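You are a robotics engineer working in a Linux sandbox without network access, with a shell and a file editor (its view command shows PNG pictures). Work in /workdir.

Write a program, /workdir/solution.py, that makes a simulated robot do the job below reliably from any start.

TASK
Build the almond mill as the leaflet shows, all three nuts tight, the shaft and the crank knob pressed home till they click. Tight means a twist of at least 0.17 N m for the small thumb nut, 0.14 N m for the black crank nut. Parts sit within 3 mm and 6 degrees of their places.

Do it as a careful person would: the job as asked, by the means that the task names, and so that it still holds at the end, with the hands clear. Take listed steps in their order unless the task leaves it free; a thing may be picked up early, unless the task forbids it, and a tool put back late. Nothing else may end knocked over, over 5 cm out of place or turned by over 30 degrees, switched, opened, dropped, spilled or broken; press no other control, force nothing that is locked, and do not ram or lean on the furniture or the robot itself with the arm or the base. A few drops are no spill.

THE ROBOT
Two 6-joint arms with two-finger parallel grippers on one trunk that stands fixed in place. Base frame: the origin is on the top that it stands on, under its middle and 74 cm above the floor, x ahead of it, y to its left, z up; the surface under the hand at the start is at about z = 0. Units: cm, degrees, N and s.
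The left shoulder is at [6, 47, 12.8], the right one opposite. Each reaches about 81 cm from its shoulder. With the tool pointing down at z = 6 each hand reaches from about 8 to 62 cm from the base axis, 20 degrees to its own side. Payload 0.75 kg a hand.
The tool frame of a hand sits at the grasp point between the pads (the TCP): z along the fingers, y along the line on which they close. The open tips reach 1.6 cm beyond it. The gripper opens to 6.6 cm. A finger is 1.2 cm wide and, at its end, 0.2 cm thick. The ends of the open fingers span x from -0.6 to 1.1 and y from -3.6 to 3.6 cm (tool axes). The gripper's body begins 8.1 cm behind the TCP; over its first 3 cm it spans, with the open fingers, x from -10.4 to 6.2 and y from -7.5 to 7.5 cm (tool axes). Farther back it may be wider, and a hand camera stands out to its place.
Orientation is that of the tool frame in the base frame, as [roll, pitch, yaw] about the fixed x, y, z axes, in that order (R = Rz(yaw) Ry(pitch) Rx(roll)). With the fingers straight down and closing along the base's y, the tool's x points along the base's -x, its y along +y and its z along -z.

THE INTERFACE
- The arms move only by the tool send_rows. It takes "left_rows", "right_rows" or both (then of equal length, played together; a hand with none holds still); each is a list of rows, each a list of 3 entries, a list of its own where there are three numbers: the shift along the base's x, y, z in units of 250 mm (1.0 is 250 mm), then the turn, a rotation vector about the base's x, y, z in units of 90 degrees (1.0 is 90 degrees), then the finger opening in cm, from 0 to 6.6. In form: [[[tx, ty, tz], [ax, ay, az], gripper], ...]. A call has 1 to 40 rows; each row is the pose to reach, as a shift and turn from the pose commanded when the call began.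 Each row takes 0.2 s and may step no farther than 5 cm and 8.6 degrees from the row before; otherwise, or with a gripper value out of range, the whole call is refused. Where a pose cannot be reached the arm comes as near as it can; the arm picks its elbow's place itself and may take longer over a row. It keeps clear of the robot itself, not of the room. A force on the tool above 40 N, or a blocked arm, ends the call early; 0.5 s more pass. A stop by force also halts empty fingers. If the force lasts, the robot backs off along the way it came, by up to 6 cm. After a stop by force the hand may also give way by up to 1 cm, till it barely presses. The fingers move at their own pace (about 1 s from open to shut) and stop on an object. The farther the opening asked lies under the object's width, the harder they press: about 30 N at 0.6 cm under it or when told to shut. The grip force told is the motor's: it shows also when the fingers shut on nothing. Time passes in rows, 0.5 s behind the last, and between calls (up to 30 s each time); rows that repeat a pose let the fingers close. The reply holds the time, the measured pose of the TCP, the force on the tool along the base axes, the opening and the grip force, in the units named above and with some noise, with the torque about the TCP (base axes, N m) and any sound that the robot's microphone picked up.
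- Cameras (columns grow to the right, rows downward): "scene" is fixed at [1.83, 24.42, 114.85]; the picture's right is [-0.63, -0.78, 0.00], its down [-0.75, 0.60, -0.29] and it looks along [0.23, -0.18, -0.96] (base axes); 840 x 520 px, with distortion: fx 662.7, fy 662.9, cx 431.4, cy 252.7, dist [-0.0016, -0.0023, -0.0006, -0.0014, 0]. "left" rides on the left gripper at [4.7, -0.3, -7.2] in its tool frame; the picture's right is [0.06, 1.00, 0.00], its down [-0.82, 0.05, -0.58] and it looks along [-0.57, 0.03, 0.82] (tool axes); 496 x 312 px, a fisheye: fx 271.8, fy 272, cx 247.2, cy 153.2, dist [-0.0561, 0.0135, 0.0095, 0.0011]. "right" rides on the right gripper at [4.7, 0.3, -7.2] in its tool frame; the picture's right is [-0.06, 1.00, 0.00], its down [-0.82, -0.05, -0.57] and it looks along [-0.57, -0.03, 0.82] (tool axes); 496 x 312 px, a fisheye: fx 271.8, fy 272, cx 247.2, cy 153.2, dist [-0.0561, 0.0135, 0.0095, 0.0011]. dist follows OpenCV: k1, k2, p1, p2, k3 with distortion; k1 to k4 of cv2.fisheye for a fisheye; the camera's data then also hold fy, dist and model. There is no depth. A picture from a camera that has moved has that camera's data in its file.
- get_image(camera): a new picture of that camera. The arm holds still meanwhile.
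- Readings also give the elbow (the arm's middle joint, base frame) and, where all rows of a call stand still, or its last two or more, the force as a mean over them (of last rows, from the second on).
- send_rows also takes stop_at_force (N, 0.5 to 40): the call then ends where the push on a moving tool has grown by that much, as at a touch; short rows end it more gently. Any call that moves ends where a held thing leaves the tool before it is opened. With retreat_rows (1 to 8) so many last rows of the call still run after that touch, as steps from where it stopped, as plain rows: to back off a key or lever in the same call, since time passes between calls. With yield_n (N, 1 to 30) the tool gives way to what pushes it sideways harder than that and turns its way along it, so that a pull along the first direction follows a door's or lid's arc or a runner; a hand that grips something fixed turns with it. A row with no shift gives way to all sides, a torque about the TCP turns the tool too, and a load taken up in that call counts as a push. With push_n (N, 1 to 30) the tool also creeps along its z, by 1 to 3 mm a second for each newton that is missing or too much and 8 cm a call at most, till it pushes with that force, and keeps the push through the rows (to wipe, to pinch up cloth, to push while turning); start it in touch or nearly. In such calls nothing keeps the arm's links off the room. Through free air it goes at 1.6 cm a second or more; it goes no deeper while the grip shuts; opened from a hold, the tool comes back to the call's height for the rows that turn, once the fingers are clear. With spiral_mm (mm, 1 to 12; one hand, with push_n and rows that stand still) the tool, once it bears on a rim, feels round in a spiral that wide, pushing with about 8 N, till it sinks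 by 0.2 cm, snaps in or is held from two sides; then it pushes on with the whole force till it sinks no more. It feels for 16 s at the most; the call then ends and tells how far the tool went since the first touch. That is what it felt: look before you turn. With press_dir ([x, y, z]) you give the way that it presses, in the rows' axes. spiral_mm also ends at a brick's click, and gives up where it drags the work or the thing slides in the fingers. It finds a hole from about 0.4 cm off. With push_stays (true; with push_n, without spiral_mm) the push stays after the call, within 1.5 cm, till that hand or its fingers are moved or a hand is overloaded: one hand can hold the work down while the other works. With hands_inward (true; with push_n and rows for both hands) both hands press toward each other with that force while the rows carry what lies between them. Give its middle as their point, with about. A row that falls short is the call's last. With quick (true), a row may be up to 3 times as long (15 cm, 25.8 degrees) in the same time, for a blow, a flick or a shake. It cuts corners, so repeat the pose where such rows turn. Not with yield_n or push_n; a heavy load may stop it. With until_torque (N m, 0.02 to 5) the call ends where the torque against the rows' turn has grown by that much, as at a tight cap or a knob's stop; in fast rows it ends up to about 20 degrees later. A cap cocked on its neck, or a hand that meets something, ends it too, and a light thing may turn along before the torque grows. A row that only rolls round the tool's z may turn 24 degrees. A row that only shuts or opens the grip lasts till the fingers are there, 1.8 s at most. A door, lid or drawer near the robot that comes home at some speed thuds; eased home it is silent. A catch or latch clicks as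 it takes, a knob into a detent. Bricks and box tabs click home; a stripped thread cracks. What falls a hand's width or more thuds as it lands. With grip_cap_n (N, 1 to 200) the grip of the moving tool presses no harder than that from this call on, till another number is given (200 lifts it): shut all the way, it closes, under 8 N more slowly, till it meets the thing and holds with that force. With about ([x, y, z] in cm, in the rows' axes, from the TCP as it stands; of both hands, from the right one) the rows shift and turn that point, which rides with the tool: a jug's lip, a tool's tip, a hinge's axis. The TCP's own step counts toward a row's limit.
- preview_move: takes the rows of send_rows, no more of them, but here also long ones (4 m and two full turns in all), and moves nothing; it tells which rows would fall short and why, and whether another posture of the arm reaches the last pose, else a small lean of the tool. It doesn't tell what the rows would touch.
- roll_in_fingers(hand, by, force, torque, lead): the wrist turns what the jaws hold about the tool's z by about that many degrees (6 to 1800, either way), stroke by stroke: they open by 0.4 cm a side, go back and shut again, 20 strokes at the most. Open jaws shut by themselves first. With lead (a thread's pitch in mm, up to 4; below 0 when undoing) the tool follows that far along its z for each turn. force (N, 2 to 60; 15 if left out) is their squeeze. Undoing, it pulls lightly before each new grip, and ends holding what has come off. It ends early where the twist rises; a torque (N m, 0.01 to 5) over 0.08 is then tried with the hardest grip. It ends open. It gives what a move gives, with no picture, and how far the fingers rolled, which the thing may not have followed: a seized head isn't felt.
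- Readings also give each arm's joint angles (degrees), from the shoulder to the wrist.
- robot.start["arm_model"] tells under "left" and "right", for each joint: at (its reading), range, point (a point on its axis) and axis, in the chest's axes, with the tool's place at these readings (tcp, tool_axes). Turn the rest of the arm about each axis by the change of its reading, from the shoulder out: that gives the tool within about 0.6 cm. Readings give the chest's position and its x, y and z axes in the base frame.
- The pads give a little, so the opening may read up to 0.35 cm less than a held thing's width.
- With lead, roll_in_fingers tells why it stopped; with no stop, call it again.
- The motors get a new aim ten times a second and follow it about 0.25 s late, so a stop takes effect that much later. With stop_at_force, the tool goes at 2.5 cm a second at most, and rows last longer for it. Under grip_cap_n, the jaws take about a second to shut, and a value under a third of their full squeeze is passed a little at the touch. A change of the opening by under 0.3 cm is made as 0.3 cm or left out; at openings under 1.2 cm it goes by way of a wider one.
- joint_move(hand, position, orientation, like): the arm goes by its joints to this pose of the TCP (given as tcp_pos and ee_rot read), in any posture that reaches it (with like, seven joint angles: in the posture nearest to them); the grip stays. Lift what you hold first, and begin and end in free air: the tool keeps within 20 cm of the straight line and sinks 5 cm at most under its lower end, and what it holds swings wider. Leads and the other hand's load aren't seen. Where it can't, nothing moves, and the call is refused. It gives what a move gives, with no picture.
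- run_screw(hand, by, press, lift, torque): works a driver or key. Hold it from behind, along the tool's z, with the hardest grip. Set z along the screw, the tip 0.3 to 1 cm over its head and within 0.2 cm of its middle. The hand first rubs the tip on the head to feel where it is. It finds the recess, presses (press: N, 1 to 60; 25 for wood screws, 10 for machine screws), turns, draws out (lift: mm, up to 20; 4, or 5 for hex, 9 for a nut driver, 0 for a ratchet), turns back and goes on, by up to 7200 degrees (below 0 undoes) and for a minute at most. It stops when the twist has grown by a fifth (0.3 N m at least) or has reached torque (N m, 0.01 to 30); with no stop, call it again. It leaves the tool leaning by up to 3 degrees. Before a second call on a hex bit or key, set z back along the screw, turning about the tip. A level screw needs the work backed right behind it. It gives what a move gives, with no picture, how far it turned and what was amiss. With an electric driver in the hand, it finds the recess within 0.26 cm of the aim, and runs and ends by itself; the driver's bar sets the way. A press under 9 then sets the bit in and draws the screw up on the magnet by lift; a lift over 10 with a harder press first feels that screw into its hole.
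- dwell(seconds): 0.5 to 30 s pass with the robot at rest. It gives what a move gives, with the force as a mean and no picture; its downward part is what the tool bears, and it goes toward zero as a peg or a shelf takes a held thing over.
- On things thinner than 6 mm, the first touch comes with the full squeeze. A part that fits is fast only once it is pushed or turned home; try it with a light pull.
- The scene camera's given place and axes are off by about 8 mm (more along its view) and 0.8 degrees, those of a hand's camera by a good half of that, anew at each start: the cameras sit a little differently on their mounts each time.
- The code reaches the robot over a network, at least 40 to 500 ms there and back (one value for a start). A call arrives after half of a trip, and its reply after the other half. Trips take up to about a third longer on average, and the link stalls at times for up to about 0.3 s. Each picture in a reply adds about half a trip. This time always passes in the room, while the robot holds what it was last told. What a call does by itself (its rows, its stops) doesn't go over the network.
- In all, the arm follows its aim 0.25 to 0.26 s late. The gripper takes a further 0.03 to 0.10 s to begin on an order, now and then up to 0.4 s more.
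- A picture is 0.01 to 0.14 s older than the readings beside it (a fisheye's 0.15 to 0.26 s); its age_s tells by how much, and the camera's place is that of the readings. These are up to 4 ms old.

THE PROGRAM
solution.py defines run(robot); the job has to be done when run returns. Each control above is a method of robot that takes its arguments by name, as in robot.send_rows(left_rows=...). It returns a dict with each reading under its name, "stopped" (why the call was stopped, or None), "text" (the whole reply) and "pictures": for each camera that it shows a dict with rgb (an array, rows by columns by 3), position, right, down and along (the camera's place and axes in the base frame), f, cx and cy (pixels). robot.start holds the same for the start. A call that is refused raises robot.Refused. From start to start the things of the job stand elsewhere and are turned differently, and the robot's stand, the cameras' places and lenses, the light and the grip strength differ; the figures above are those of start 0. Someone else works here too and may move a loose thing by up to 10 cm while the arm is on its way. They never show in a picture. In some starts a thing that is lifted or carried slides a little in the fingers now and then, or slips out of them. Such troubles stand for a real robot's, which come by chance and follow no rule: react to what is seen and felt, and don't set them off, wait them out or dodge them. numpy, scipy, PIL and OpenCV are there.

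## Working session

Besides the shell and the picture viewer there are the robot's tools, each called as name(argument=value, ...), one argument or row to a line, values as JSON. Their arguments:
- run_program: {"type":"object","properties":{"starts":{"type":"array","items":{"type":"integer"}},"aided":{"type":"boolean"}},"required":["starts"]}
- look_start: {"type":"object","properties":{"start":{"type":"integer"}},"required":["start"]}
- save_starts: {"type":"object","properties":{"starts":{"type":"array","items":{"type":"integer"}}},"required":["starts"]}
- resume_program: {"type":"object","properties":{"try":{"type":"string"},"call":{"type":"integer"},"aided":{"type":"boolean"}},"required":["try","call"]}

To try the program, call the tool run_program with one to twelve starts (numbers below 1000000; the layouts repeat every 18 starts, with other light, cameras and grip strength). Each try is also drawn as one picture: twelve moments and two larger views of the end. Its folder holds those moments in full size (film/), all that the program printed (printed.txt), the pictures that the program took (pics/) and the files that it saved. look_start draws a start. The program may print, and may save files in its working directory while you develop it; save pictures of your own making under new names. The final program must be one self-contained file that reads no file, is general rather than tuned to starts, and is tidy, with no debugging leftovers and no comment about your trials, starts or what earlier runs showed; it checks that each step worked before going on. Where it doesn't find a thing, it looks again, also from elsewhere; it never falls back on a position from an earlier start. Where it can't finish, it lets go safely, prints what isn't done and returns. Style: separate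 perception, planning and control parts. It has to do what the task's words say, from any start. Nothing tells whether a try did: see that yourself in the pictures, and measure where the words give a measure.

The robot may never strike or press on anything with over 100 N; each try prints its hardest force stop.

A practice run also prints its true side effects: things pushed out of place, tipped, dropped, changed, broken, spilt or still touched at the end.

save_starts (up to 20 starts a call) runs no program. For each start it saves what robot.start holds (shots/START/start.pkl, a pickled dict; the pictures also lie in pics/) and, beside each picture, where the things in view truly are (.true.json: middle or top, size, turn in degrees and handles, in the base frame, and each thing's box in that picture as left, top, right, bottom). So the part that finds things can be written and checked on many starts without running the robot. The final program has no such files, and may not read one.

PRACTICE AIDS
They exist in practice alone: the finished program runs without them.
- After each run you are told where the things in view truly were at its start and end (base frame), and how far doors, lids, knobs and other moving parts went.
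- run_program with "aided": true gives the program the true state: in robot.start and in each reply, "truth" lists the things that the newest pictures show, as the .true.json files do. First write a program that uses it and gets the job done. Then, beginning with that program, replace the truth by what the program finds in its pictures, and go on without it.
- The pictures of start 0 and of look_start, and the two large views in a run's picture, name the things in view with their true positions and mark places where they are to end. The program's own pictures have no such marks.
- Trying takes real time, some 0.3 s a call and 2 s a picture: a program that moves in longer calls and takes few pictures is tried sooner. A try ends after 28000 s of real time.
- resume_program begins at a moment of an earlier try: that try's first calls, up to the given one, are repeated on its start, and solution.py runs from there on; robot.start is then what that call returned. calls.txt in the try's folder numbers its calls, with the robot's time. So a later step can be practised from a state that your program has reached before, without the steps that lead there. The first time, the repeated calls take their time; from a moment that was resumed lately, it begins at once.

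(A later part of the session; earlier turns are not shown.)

```bash
cd /workdir/dev; wc -c src/*; cat src/30_plan.py
```

```text
  3027 src/00_geometry.py
  8411 src/10_solids.py
  4630 src/15_arm.py
 10109 src/17_parts.py
  2266 src/18_leaflet.py
 14786 src/20_view.py
  7431 src/22_calibrate.py
 13265 src/24_table.py
 17004 src/30_plan.py
  9979 src/40_control.py
 12881 src/45_skills.py
 33963 src/50_job.py
137752 total
# ======================================================================================
# PLANNING
# ======================================================================================

FARTHEST = 0.985
# How far arm and hand may stand out sideways beyond the shoulder, where no camera looks.
OVERHANG = 11.5
# With its hand nearer to the shoulder than this, the robot may find its own body in the way.
NEAREST = 19.0
# How far before a thing a level hand stops to look at it.
STANDOFF = 6.0
# The cost from which on a hand would surely run into something.
HOPELESS = 25.0
FITTER = "left"
TILTS = (0, 7, -7, 15, -15, 25, -25, 33, -33, 40, -40, 45, -45, 50, -50)


@dataclass
class Choice:
    """A grip with its tilt, the tool's pose for it, and how much speaks against it.

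    into: the kind as which the thing is to be put down.
    placing: the tool's pose in that kind's axes.
    """

    cost: float
    hand: str
    grip: Grip
    tilt: float
    tool: np.ndarray
    into: Kind = None
    placing: np.ndarray = None

    @property
    def stance(self):
        """The tool's pose in the part's axes."""
        return self.grip.tool(self.tilt)


NO_CHOICE = Choice(np.inf, None, None, 0, None)


class Planner:
    """Chooses grips, places and ways that the arms reach and that touch nothing."""

    def __init__(self, kinematics, things):
        self.kinematics, self.things = kinematics, things
        self.clutter = lambda points: np.zeros(len(points))
        self.nearest, self.failures = NEAREST - 2, []

    def posture_cost(self, hand, tool, roll=100):
        arm = self.kinematics[hand]
        angles = arm.solve(tool)
        if angles is None:
            return np.inf
        room = np.minimum(angles - arm.limits[:, 0], arm.limits[:, 1] - angles)
        stretch = norm(arm.wrist(tool)) / (arm.upper + arm.fore)
        if (room.min() < 5 or stretch > FARTHEST or angles[4] < 15 or abs(angles[3]) > roll
                or angles[2] > 152 or arm.hand_gap(tool) < self.nearest
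                or max(arm.overhang(angles), arm.hand_overhang(tool)) > OVERHANG):
            return np.inf
        return (max(0, stretch - 0.89) ** 2 * 400 + max(0, 35 - angles[4]) / 20
                + max(0, 20 - room.min()) / 15 + abs(angles[5]) / 400 + abs(angles[3]) / 200
                + max(0, arm.overhang(angles) - OVERHANG + 2) / 2
                + max(0, NEAREST - arm.hand_gap(tool)) ** 2 / 2)

    def contact_cost(self, points, margin, ignored=()):
        """Grows as the points come nearer than the margin to a thing."""
        gaps = []
        for thing in self.things:
            shape, pose = thing.body
            near = norm(points[:, :2] - pose[:2, 3]) < shape.radius + margin + 1
            if near.any() and thing not in ignored:
                gaps.append(shape.clearance(apply(inverse(pose), points[near])).min())
        return float(np.sum(np.maximum(0, 1 - np.array(gaps) / margin) ** 2))

    def tool_cost(self, hand, tool, opening, rise, ignored=()):
        """What speaks against a tool pose and against the way straight up from it."""
        cost = max(self.posture_cost(hand, tool), self.posture_cost(hand, raised(tool, rise)))
        if not np.isfinite(cost):
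            return cost
        body, roots, fingers = (apply(tool, points) for points in (
            HAND_POINTS, both_fingers(FINGER_ROOT, opening), both_fingers(FINGER_POINTS, opening)))
        worked_on = self.mill_under(apply(tool, PAD))
        return (cost + 8 * self.contact_cost(body, 2.0, worked_on) + 2 * self.contact_cost(body, 0.1)
                + 8 * self.contact_cost(roots, 1.8, [*ignored, *worked_on])
                + 3 * self.contact_cost(fingers, 0.8, [*ignored, *worked_on])
                + 6 * max(0, 1.5 - body[:, 2].min()) ** 2
                + 6 * self.clutter(np.vstack([body, fingers])).max()
                + 2 * sum(norm(apply(tool, HAND_POINTS[0]) - apply(failure, HAND_POINTS[0])) < 4
                          for failure in self.failures))

    def mill_under(self, point):
        """The mill's parts, if the point is over its base."""
        mill = [thing for thing in self.things if thing.fitted]
        over = any(np.abs(apply(inverse(thing.pose), point)[:2]).max() < BASE.shape.high[0]
                   for thing in mill if thing.kind is BASE)
        return mill if over else []

    def best_turn(self, hand, kind, pose, held, opening, rise, ignored=()):
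        """The best tool pose, with its cost, among the turns that leave a part looking alike."""
        tools = [pose @ turn_z(yaw) @ held for yaw in range(0, 360, kind.period or 15)]
        return min(((self.tool_cost(hand, tool, opening, rise, ignored), tool) for tool in tools),
                   key=first)

    def transfer(self, hand, thing, goal, rise, into=None, tilt_cost=0.12):
        """The best grip with which one hand takes a thing from its place to a goal."""
        best, into = NO_CHOICE, into or thing.kind
        for tilt, grip in itertools.product(TILTS, thing.kind.grips):
            held = grip.tool(tilt)
            placing = into.lie @ inverse(thing.kind.lie) @ held
            steepest = max(abs(tilt), tilt_of(placing @ DOWN))
            cost = steepest * tilt_cost if steepest < max(TILTS) + 1 else np.inf
            if cost < best.cost:
                taking, tool = self.best_turn(hand, thing.kind, thing.pose, held, grip.opening,
                                              4.0, [thing])
                cost += taking
            if cost < best.cost:
                cost += self.best_turn(hand, into, goal, placing, grip.width + 0.8, rise, [thing])[0]
            if cost < best.cost:
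                best = Choice(cost, hand, grip, tilt, tool, into, placing)
        return best

    def pinch(self, thing, grip, guide):
        """The best way for a level hand to take a thing and its guide between its fingers."""
        best = NO_CHOICE
        points = np.vstack([HAND_POINTS, both_fingers(FINGER_POINTS, WIDEST)])
        for hand, lean, yaw in itertools.product(HANDS, (90, -90), range(0, 360, 10)):
            grip = replace(grip, lean=lean, yaw=yaw)
            way = [thing.pose @ grip.tool(0) @ shift(z=-back) for back in (0, STANDOFF / 2, STANDOFF)]
            cost = max(self.posture_cost(hand, tool, roll=150) for tool in (*way, raised(way[-1], 8)))
            if cost < best.cost:
                swept = np.vstack([apply(tool, points) for tool in way])
                cost += 8 * (self.contact_cost(swept, 1.5, [thing, guide]) + self.clutter(swept).max())
            if cost < best.cost:
                best = Choice(cost, hand, grip, 0, way[0])
        return best

    def free_spots(self, thing, hand, into):
        """Points where a hand can set a thing down for the fitting hand, the best first."""
        spots = np.array([(*thing.middle[:2], 0)]
                         + [(x, y, 0) for x in range(14, 46, 2) for y in range(-8, 46, 2)])
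        shape, room = into.shape, np.full(len(spots), 5.0)
        radius = norm(shape.hull[:, :2] - shape.middle[:2]).max()
        for other in self.things:
            if other is not thing:
                clearance = other.kind.shape.clearance(apply(inverse(other.pose), spots + UP / 2))
                room = np.minimum(room, clearance - radius - min(other.kind.shape.height, 10) / 4)
        reaches = np.array([norm(spots[:, :2] - self.kinematics[name].shoulder[:2])
                            for name in (hand, FITTER)])
        costs = (norm(spots - thing.pose[:3, 3]) / 15 + (5 - room) ** 2 / 5
                 + np.maximum(0, np.abs(reaches - 43) - 11).sum(0))
        costs[0] *= into is thing.kind
        usable = (room > 0) & (self.clutter(spots) < 0.1)
        while usable.any():
            spot = spots[np.where(usable, costs, np.inf).argmin()]
            usable &= norm(spots - spot) > 4
            yield spot

    def stagings(self, thing, into):
        """Ways to set a thing down on a free place, each as a cost, a choice and a pose."""
        fallen, least = thing.kind.righted is not None, np.inf
        yaws = yaw_of(thing.pose) + np.arange(0, into.period * fallen or 1, 45)
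        for rank, *spots in zip(range(10 if fallen else 4),
                                *(self.free_spots(thing, hand, into) for hand in HANDS)):
            if least <= rank:
                break
            for (hand, spot), yaw in itertools.product(zip(HANDS, spots), yaws):
                pose = upright(spot, yaw) @ shift(*-into.shape.middle[:2])
                choice = self.transfer(hand, thing, pose, 3.0, into, tilt_cost=0.05)
                least = min(least, choice.cost + 0.3 * rank)
                yield choice.cost + 0.3 * rank, choice, pose

    def staging(self, thing):
        """A choice and a free place that bring a thing nearer to how the fitting hand takes it."""
        options = self.stagings(thing, thing.kind.righted or thing.kind)
        return min(options, key=first, default=(np.inf, NO_CHOICE, None))[1:]

    def delivery(self, thing, goal, rise):
        """How to take a thing toward its goal: a choice, and a place if it has to stop between."""
        if thing.kind.righted:
            return self.righting(thing, goal, rise)
        direct = self.transfer(FITTER, thing, goal, rise)
        if direct.cost > (6 if thing.kind is PANEL else 0.8) and thing.kind is not SHAFT:
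            staged, spot = self.staging(thing)
            if np.isfinite(staged.cost):
                second = self.transfer(FITTER, Thing(thing.kind, spot), goal, rise)
                if staged.cost + second.cost + 0.5 < direct.cost:
                    return staged, spot
        return direct, None

    def righting(self, thing, goal, rise):
        """The delivery of a fallen part; where it is hard to turn, it is first laid elsewhere."""
        into, later = thing.kind.righted, copy(self)
        later.things = [other for other in self.things if other is not thing]

        def cost_at(pose):
            laid = Thing(thing.kind, pose)
            if into is SHAFT:
                return later.transfer(FITTER, laid, goal, rise, into, 0.05).cost
            return min(later.transfer(hand, laid, pose, 3, into, 0.05).cost for hand in HANDS)

        if into is SHAFT:
            choice, spot = self.transfer(FITTER, thing, goal, rise, into, 0.05), None
        else:
            choice, spot = self.staging(thing)
        options = [(choice.cost + 5 * (tilt_of(thing.pose) > 8), choice, spot)]
        if options[0][0] > 5:
            options += [(cost + cost_at(pose) + 1, choice, pose)
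                        for cost, choice, pose in self.stagings(thing, thing.kind) if cost < HOPELESS]
        return min(options, key=first)[1:]

    def hemmed_in(self, base):
        """The loose parts that would be hard to get at beside the mill, as it is by their step."""
        seats, later = {BASE: base.pose}, copy(self)
        for step in LEAFLET:
            for thing in self.things:
                if (thing.kind is step.kind and not thing.kind.rest
                        and flat_distance(thing.pose, base.pose) < 18
                        and later.staging(thing)[0].cost > max(3, self.staging(thing)[0].cost + 1.5)):
                    yield thing
            seats[step.kind] = seats[step.guide] @ step.seat
            later.things = later.things + [Thing(step.kind, seats[step.kind])]

    def slide(self, base):
        """A post by which to draw the base nearer, and the shift; none if it stands near enough."""
        arm = self.kinematics[FITTER]
        posts = sorted((base.pose @ shift(x, y) for x in (-5.3, 5.3) for y in (-5.3, 5.3)),
                       key=lambda post: norm(post[:3, 3] - arm.shoulder))
        if norm(arm.wrist(raised(posts[-1] @ DOWN, 10))) < 0.955 * (arm.upper + arm.fore):
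            return None, None
        toward = unit((arm.shoulder - base.pose[:3, 3]) * (1, 1, 0))
        foot = apply(base.pose, grid(((-7.8, 7.8), (-7.8, 7.8), (0.5, 0.5)), 0.8))
        shifts = [length * apply(turn_z(angle), toward)
                  for length in (4.2, 3.6, 3.0, 2.4) for angle in range(-50, 51, 10)]
        best = max(shifts, key=lambda step: step @ toward - 4 * self.contact_cost(foot + step, 1.0, [base]))
        return Thing(POST, posts[0]), shift(*best)

    def vantage(self, hands, point, distance, liking):
        """A hand and a tool pose from which its camera has a point between the open fingers."""
        best = (np.inf, None, None)
        for back, tilt, hand, yaw in itertools.product(distance + np.array([0, 3, 7]), (10, -10, 30, -25),
                                                       hands, range(0, 360, 20)):
            tool = shift(*point) @ turn_z(yaw) @ turn_y(tilt) @ DOWN @ shift(0.4 * back - 3, 0, -back)
            cost = (back - distance) / 5 + abs(tilt - 10) / 40 + liking(tool)
            if cost < best[0]:
                best = min(best, (cost + self.tool_cost(hand, tool, WIDEST, 0), hand, tool),
                           key=first)
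        return best[1:]

    def overview(self, hand, tool, turns=(75, -75, 45, -45, 0)):
        """A pose above a tool pose at which the open hand, turned aside, is clear of all things."""
        options = []
        for turn, rise in itertools.product(turns, np.arange(3, 13, 1.5)):
            pose = raised(tool, rise) @ turn_z(turn)
            x, y = (inverse(pose) @ tool)[:2, 3]
            pose = self.within_reach(hand, pose @ shift(max(0, x - 1.5), y))
            points = apply(pose, np.vstack([both_fingers(FINGER_POINTS, WIDEST), HAND_POINTS]))
            options.append((self.contact_cost(points, 1.5) + self.clutter(points).max() + rise / 100
                            + max(0, 2 - points[:, 2].min())
                            + max(0, abs((inverse(pose) @ tool)[1, 3]) - 1) / 6
                            - abs(turn) / 400 + min(self.posture_cost(hand, pose), 20) / 10, pose))
        return min(options, key=first)[1]

    def twist_range(self, hand, tool, opening):
        """The longest span of the last joint's angles in which the hand touches nothing."""
        arm = self.kinematics[hand]
        angles = arm.solve(self.within_reach(hand, tool))

        def free(twist_angle):
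            points = apply(arm.forward(np.r_[angles[:5], twist_angle]),
                           np.vstack([HAND_POINTS, both_fingers(FINGER_ROOT, opening)]))
            return self.contact_cost(points, 1.0) == 0

        twists = np.linspace(*(arm.limits[5] + (22, -22)), 32)
        span = max((list(run) for clear, run in itertools.groupby(twists, free) if clear),
                   key=len, default=twists)
        return span[0], span[-1]

    def within_reach(self, hand, tool):
        """The pose, moved to or from the shoulder as far as the arm needs it."""
        arm = self.kinematics[hand]
        longest = FARTHEST * (arm.upper + arm.fore)
        tool = raised(tool, min(0, longest - 5 - arm.wrist(tool)[2]))
        wrist = arm.wrist(tool)
        outward = unit(wrist[:2])
        tool = shift(*outward * min(0, np.sqrt(longest ** 2 - wrist[2] ** 2) - norm(wrist[:2]))) @ tool
        angles = arm.solve(tool)
        while norm(arm.wrist(tool)) < longest and (
                angles is None or angles[1] < 0 and arm.overhang(angles) > OVERHANG
                or arm.hand_gap(tool) < self.nearest + 2.5):
            tool = shift(*outward / 4) @ tool
            angles = arm.solve(tool)
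        tool = arm.forward(np.clip(angles, arm.limits[:, 0] + 3, arm.limits[:, 1] - 3))
        return shift(y=np.sign(arm.shoulder[1]) * min(0, OVERHANG - arm.hand_overhang(tool))) @ tool

    def route(self, hand, start, end, opening, load=None, ignored=()):
        """Poses that lead up, across and down; load: points carried, in the tool's axes."""
        arm = self.kinematics[hand]
        points = np.vstack([HAND_POINTS[::3], both_fingers(FINGER_POINTS[::2], opening)]
                           + ([] if load is None else [load]))
        options = []
        lowest = min(start[2, 3], end[2, 3])
        for level in np.arange(lowest, max(lowest + 4, 36), 2.5):
            ends = [[self.within_reach(hand, raised(pose, rise))
                     for rise in np.linspace(0, max(0, level - pose[2, 3]), 6)]
                    for pose in (start, end)]
            here, there = (arm.solve(column[-1]) for column in ends)
            count = int(np.abs((there - here) * (1, 1, 1, 0.5, 0.5, 0.3)).max() / 2.5) + 3
            across = [self.within_reach(hand, arm.forward(angles))
                      for angles in np.linspace(here, there, count)]
            swept = np.vstack([apply(pose, points) for pose in across])
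            cost = (self.contact_cost(swept, 3.0, ignored) + self.clutter(swept).max()
                    + max(0, 3 - swept[:, 2].min()))
            options.append((cost + 0.004 * level, ends[0] + across + ends[1][::-1]))
            if cost < 0.01:
                break
        return min(options, key=first)[1]
```

```bash
cd /workdir/dev; cat src/45_skills.py
```

```text
def station(x, y, z, yaw=0, tilt=0, lean=0):
    return shift(x, y, z) @ turn_z(yaw) @ turn_y(tilt) @ turn_x(lean) @ DOWN


REST = {"left": station(34, 42, 26), "right": station(30, -36, 26, 20)}


@dataclass
class Hold:
    """A thing in an arm's fingers, with its pose in the tool's axes."""

    arm: Arm
    thing: Thing
    grip: Grip
    pose: np.ndarray

    @property
    def gone(self):
        return self.arm.opening < 0.4 * self.grip.width

    def regard_as(self, kind):
        """Goes over to the axes of another attitude of the part."""
        self.pose = self.pose @ self.thing.kind.lie @ inverse(kind.lie)
        self.thing.kind = kind


class Hands:
    """Both arms, of which only one at a time is away from its rest."""

    def __init__(self, link, things):
        self.arms = {hand: Arm(link, hand) for hand in HANDS}
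        self.planner = Planner({hand: arm.kinematics for hand, arm in self.arms.items()}, things)
        self.away = set(HANDS)

    def rest(self, hand):
        if hand in self.away:
            arm = self.arms[hand]
            arm.follow(self.planner.route(hand, arm.tool, REST[hand], arm.opening))
            self.away.remove(hand)

    def travel(self, hand, end, hold=None):
        """Takes a hand to a pose through free air: empty and open, or with what it holds."""
        for other in set(HANDS) - {hand}:
            self.rest(other)
        self.away.add(hand)
        arm, end = self.arms[hand], self.planner.within_reach(hand, end)
        if hold is None:
            arm.ordered_opening = WIDEST
            arm.follow(self.planner.route(hand, arm.tool, end, WIDEST), rest=2)
            if not arm.anchored:
                arm.anchor()
        else:
            load = apply(hold.pose, hold.thing.kind.shape.hull)
            arm.follow(self.planner.route(hand, arm.tool, end, arm.opening, load, [hold.thing]),
                       pace=3.0, rest=2)
        return arm


class Plunge:
    """Takes a held thing up and down a goal's axis in fine steps, and feels what stops it.

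    Only the wrist steers sideways, as the other joints have too much friction for that. Round
    the gate, the height at which a touch is expected, the arm sinks in its softest way.
    """

    def __init__(self, arm, held, goal, gate=0.0):
        self.arm, self.held, self.goal, self.gate = arm, held, goal, gate
        self.aside, self.wanted, self.posture = np.zeros(3), self.height, arm.angles
        self.error, self.free_bearing, self.glides = np.zeros(4), 0.0, 0.7
        at_gate = self._straight(gate)
        give = arm.give(at_gate) * (0, 1, 1, 0, 0, 0)
        wrists = [arm.kinematics.wrist(arm.kinematics.forward(at_gate + lead)) for lead in (0, give)]
        self.bend = give / (wrists[0] - wrists[1])[2] + at_gate - self._straight(gate - 1)

    def _offset(self, tool):
        local = inverse(self.goal) @ tool @ self.held
        return np.array([local[0, 3], local[1, 3], yaw_of(local), local[2, 3]])

    @property
    def offset(self):
        """Where the thing is in the goal's axes: x, y, turn and height."""
        return self._offset(self.arm.tool)

    @property
    def height(self):
        return self.offset[3]

    @property
    def bearing(self):
        return self.arm.bearing - self.free_bearing

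    def _straight(self, height):
        return self.arm.angles_for(self.goal @ shift(z=height) @ inverse(self.held))

    def _posture(self, height):
        forward, angles = self.arm.kinematics.forward, self._straight(height - self.error[3])
        angles[1:3] += self.bend[1:3] * np.clip(self.gate - height, -1, 0.6)
        angles[0] = self.arm.angles[0]
        miss, *nudged = (self._offset(forward(angles + nudge))[:3]
                         for nudge in np.vstack([np.zeros(6), 0.01 * np.eye(6)[3:]]))
        angles[3:] -= np.linalg.solve((np.array(nudged) - miss).T / 0.01,
                                      miss + self.error[:3] - self.aside)
        return angles

    def go(self, height, wobble=()):
        """Moves to a height; the wrist then goes through the wobble's angles."""
        arm, aims = self.arm, []
        lead, count = arm.lead, 1 + int(np.ceil(abs(height - self.wanted) / 1.2))
        for level in np.linspace(self.wanted, height, count + 1)[1:]:
            posture = self._posture(level)
            lead = lead_after(lead, posture - self.posture) * (0, 1, 1, 0, 0, 0)
            self.wanted, self.posture = level, posture
            aims.append(posture + lead)
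        aims += [aims[-1] + (0, 0, 0, *angles) for angles in wobble]
        # The robot leaves out very small steps; a swing of the waist's aim within its play
        # makes it take them.
        swing = np.eye(6)[0] * min(0.22, 8 / norm(arm.kinematics.wrist(arm.tool)[:2]))
        arm.play([*(aims + swing), aims[-1] - swing], touching=True)
        arm.lead = lead
        log('  go %.2f' % height, 'lag %.2f' % (self.height - height), 'bear %.1f' % self.bearing, 'miss', self.offset[:3] - self.aside, 'err', self.error)  #D

    def glide(self, height):
        """Sinks to a height through free air, and learns how the arm strays in that."""
        before = self.height
        self.go(height)
        if self.height < before - 0.15 and self.bearing < 2:
            self.glides += 1
            self.error += (self.offset - (*self.aside, height)) / self.glides
            self.free_bearing += np.clip(self.bearing, -1.5, 1) / (self.glides + 1)

    def approach(self, height, wary=False):
        """Comes down to a height; if wary, a touch on the way is a setback."""
        if norm(self.offset[:2]) > 0.3 or abs(self.offset[2]) > 3:
            start = np.clip(self.height - 0.5, height + 1.5, height + 2)
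            self.arm.move(self.goal @ shift(z=start) @ inverse(self.held))
            self.wanted, self.posture = self.height, self.arm.angles
        for above in (0.9, 0.45, 0):
            self.glide(height + above)
            if wary and self.bearing > 4 and self.height > self.wanted + 0.3:
                raise Setback("something is in the hand's way")

    def grasp(self, width):
        """Shuts the fingers at the goal; a little higher if they touch the table or a wider part."""
        self.go(0)
        if self.bearing > 2:
            self.go(self.height + 0.15)
        self.arm.set_opening(0, grip_cap_n=200)
        if 0.03 < (excess := self.arm.opening - width) < 0.5:
            log('REGRIP', excess)  #D
            self.arm.set_opening(width + 1.2)
            self.go(self.wanted + excess + 0.1)
            self.arm.set_opening(0)

    def sink(self, floor, firmness, stride=0.9):
        """Sinks till the thing bears with firmness N; tells whether it got to the floor instead."""
        for _ in range(40):
            if self.height <= floor:
                return True
            if self.bearing > firmness or self.height - self.wanted > 1.2:
                return False
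            strained = self.height - self.wanted > 0.2 and self.bearing > 0.5
            step = 0.2 if strained else np.clip(self.wanted - max(floor, 0), 0.3, stride)
            self.go(self.wanted - step)
        return False

    def tap(self, entry, depth):
        """Tries a part on its guide; tells whether it went in well beyond the entry."""
        self.go(entry - depth)
        return self.sink(entry - 0.45, 1.5, 0.3)

    def feel_rim(self):
        """Touches the guide well off its middle, and tells at what height that was."""
        aside, self.aside = self.aside, np.array([0, 0.5, 0])
        self.approach(self.gate + 0.35)
        self.tap(self.gate, 0.3)
        rim = np.clip(self.height, self.gate - 0.2, self.gate + 0.2)
        log('RIM %.2f' % (self.height - self.gate), self.offset, self.bearing)  #D
        self.back_off(aside)
        return rim

    def back_off(self, aside):
        """Lifts the thing off what it bears on, and holds it over another spot."""
        level = self.height
        self.go(level + 0.8)
        self.aside = np.array(aside)
        self.glide(level + 0.35)

    def settle(self, seated, leeway):
        """Takes a part that has entered down to its seat; tells whether it got that low."""
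        self.aside = np.clip(self.offset[:3] / 2, -leeway / 3, leeway / 3)
        self.sink(-0.7, 2.5)
        for size in (1, 1, 1.5, 2):
            if self.height > seated:
                self.jiggle(size)
                self.sink(-0.7, 2 + size)
                log('JIG', self.offset)  #D
        for _ in range(4):
            if self.height > seated or norm(self.offset[:2]) < 0.6 * leeway or leeway > 0.3:
                break
            self.back_off(self.aside - self.offset[:3] / 2)
            self.sink(-0.7, 1.5)
        return self.height < seated

    def jiggle(self, size, push=0.35):
        """Lets the wrist wobble while the arm bears down, to free a part that binds."""
        rows = np.arange(1, 25)[:, None]
        wobble = size * np.array([0.8, 0.5, 1.5]) * np.sin(2 * np.pi * rows / (12, 4.8, 8))
        self.go(self.height - push, wobble)


def press(arm, most=28):
    """Pushes down ever harder, up to most N; tells whether something was heard to click."""
    angles, height, heard = arm.angles, arm.tool[2, 3], len(arm.link.replies)
    for force in np.arange(7, most + 1, 3):
        arm.play([arm.strain(angles, force)] * 3, touching=True)
        log('  press', force, arm.tool[:3, 3], 'bear %.1f' % arm.bearing)  #D
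        if arm.link.clicked_since(heard) or arm.tool[2, 3] < height - 0.7:
            break
    arm.play([arm.angles] * 2, touching=True)
    return arm.link.clicked_since(heard)


def squeeze(arm):
    """Shuts the fingers ever harder and opens them; tells whether something was heard to click."""
    heard = len(arm.link.replies)
    for force in (14, 24, 200):
        arm.set_opening(0, grip_cap_n=force)
        arm.stay(3, touching=True)
        if arm.link.clicked_since(heard):
            break
    arm.set_opening(WIDEST)
    return arm.link.clicked_since(heard)


class Spanner:
    """Runs a nut down its thread with the fingers, stroke by stroke, and tightens it."""

    LIGHT_GRIP = 18
    FRICTION = 0.1

    def __init__(self, arm, tool, width, twists):
        self.arm, self.width, (self.low, self.high) = arm, width, twists
        self.posture = arm.angles_for(tool)

    def _at(self, twist_angle):
        return np.r_[self.posture[:5], twist_angle]

    def _let_go(self):
        self.arm.play([self._at(self.arm.angles[5])], touching=True)
        self.arm.set_opening(self.width + 1.1)

    def _take_hold(self, grip):
        arm, start = self.arm, self.arm.kinematics.forward(self._at(self.low))
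        self._let_go()
        arm.roll(self.low)
        if flat_distance(arm.tool, start) > 0.2:
            arm.move(start, touching=True)
        arm.set_opening(0, grip_cap_n=grip)

    def _resisted(self, since):
        """Tells by the twist, or by the fingers' rolling off to a side, that the nut has stopped."""
        arm = self.arm
        if arm.torque > self.FRICTION + 0.12 or flat_distance(arm.tool, since) > 0.25:
            return True
        if arm.torque < self.FRICTION + 0.065:
            return False
        arm.stay(4, touching=True)
        return arm.torque > self.FRICTION + 0.05

    def _stroke(self, step, push):
        """One turn of the wrist with a light grip; tells whether it met resistance."""
        arm = self.arm
        self._take_hold(self.LIGHT_GRIP)
        if push:
            arm.play([arm.strain(self._at(self.low), 3)], touching=True)
        while arm.aim[5] < self.high - 25:
            before = arm.tool
            arm.roll(min(arm.aim[5] + step, self.high - 20))
            log('  screw aim %.0f Tz %.2f' % (arm.aim[5], arm.torque), (arm.tool - arm.kinematics.forward(self.posture))[:3, 3], arm.opening)  #D
            if self._resisted(before):
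                return True
        return False

    def _tighten(self, torque):
        """Twists with a full grip in ever longer jerks, as the shaft creeps along if they are slow."""
        arm = self.arm
        self._take_hold(200)
        start = arm.tool
        for jerk in (3, 3, 3, 4, 4, 5, 5, 6):
            arm.roll(arm.aim[5] + jerk)
            log('  tighten aim %.1f lag %.2f Tz %.2f' % (arm.aim[5], arm.aim[5] - arm.angles[5], arm.torque), (arm.tool - arm.kinematics.forward(self.posture))[:3, 3], arm.opening)  #D
            if arm.torque - self.FRICTION > 1.5 * torque:
                return True
            if flat_distance(arm.tool, start) > 0.4:
                break
        return False

    def screw(self, torque):
        """Tells whether the nut became tight."""
        for stroke in range(16):
            if self._stroke(55 if stroke < 3 else 18, stroke % 8 < 2) and self._tighten(torque):
                self._let_go()
                return True
        return False
```

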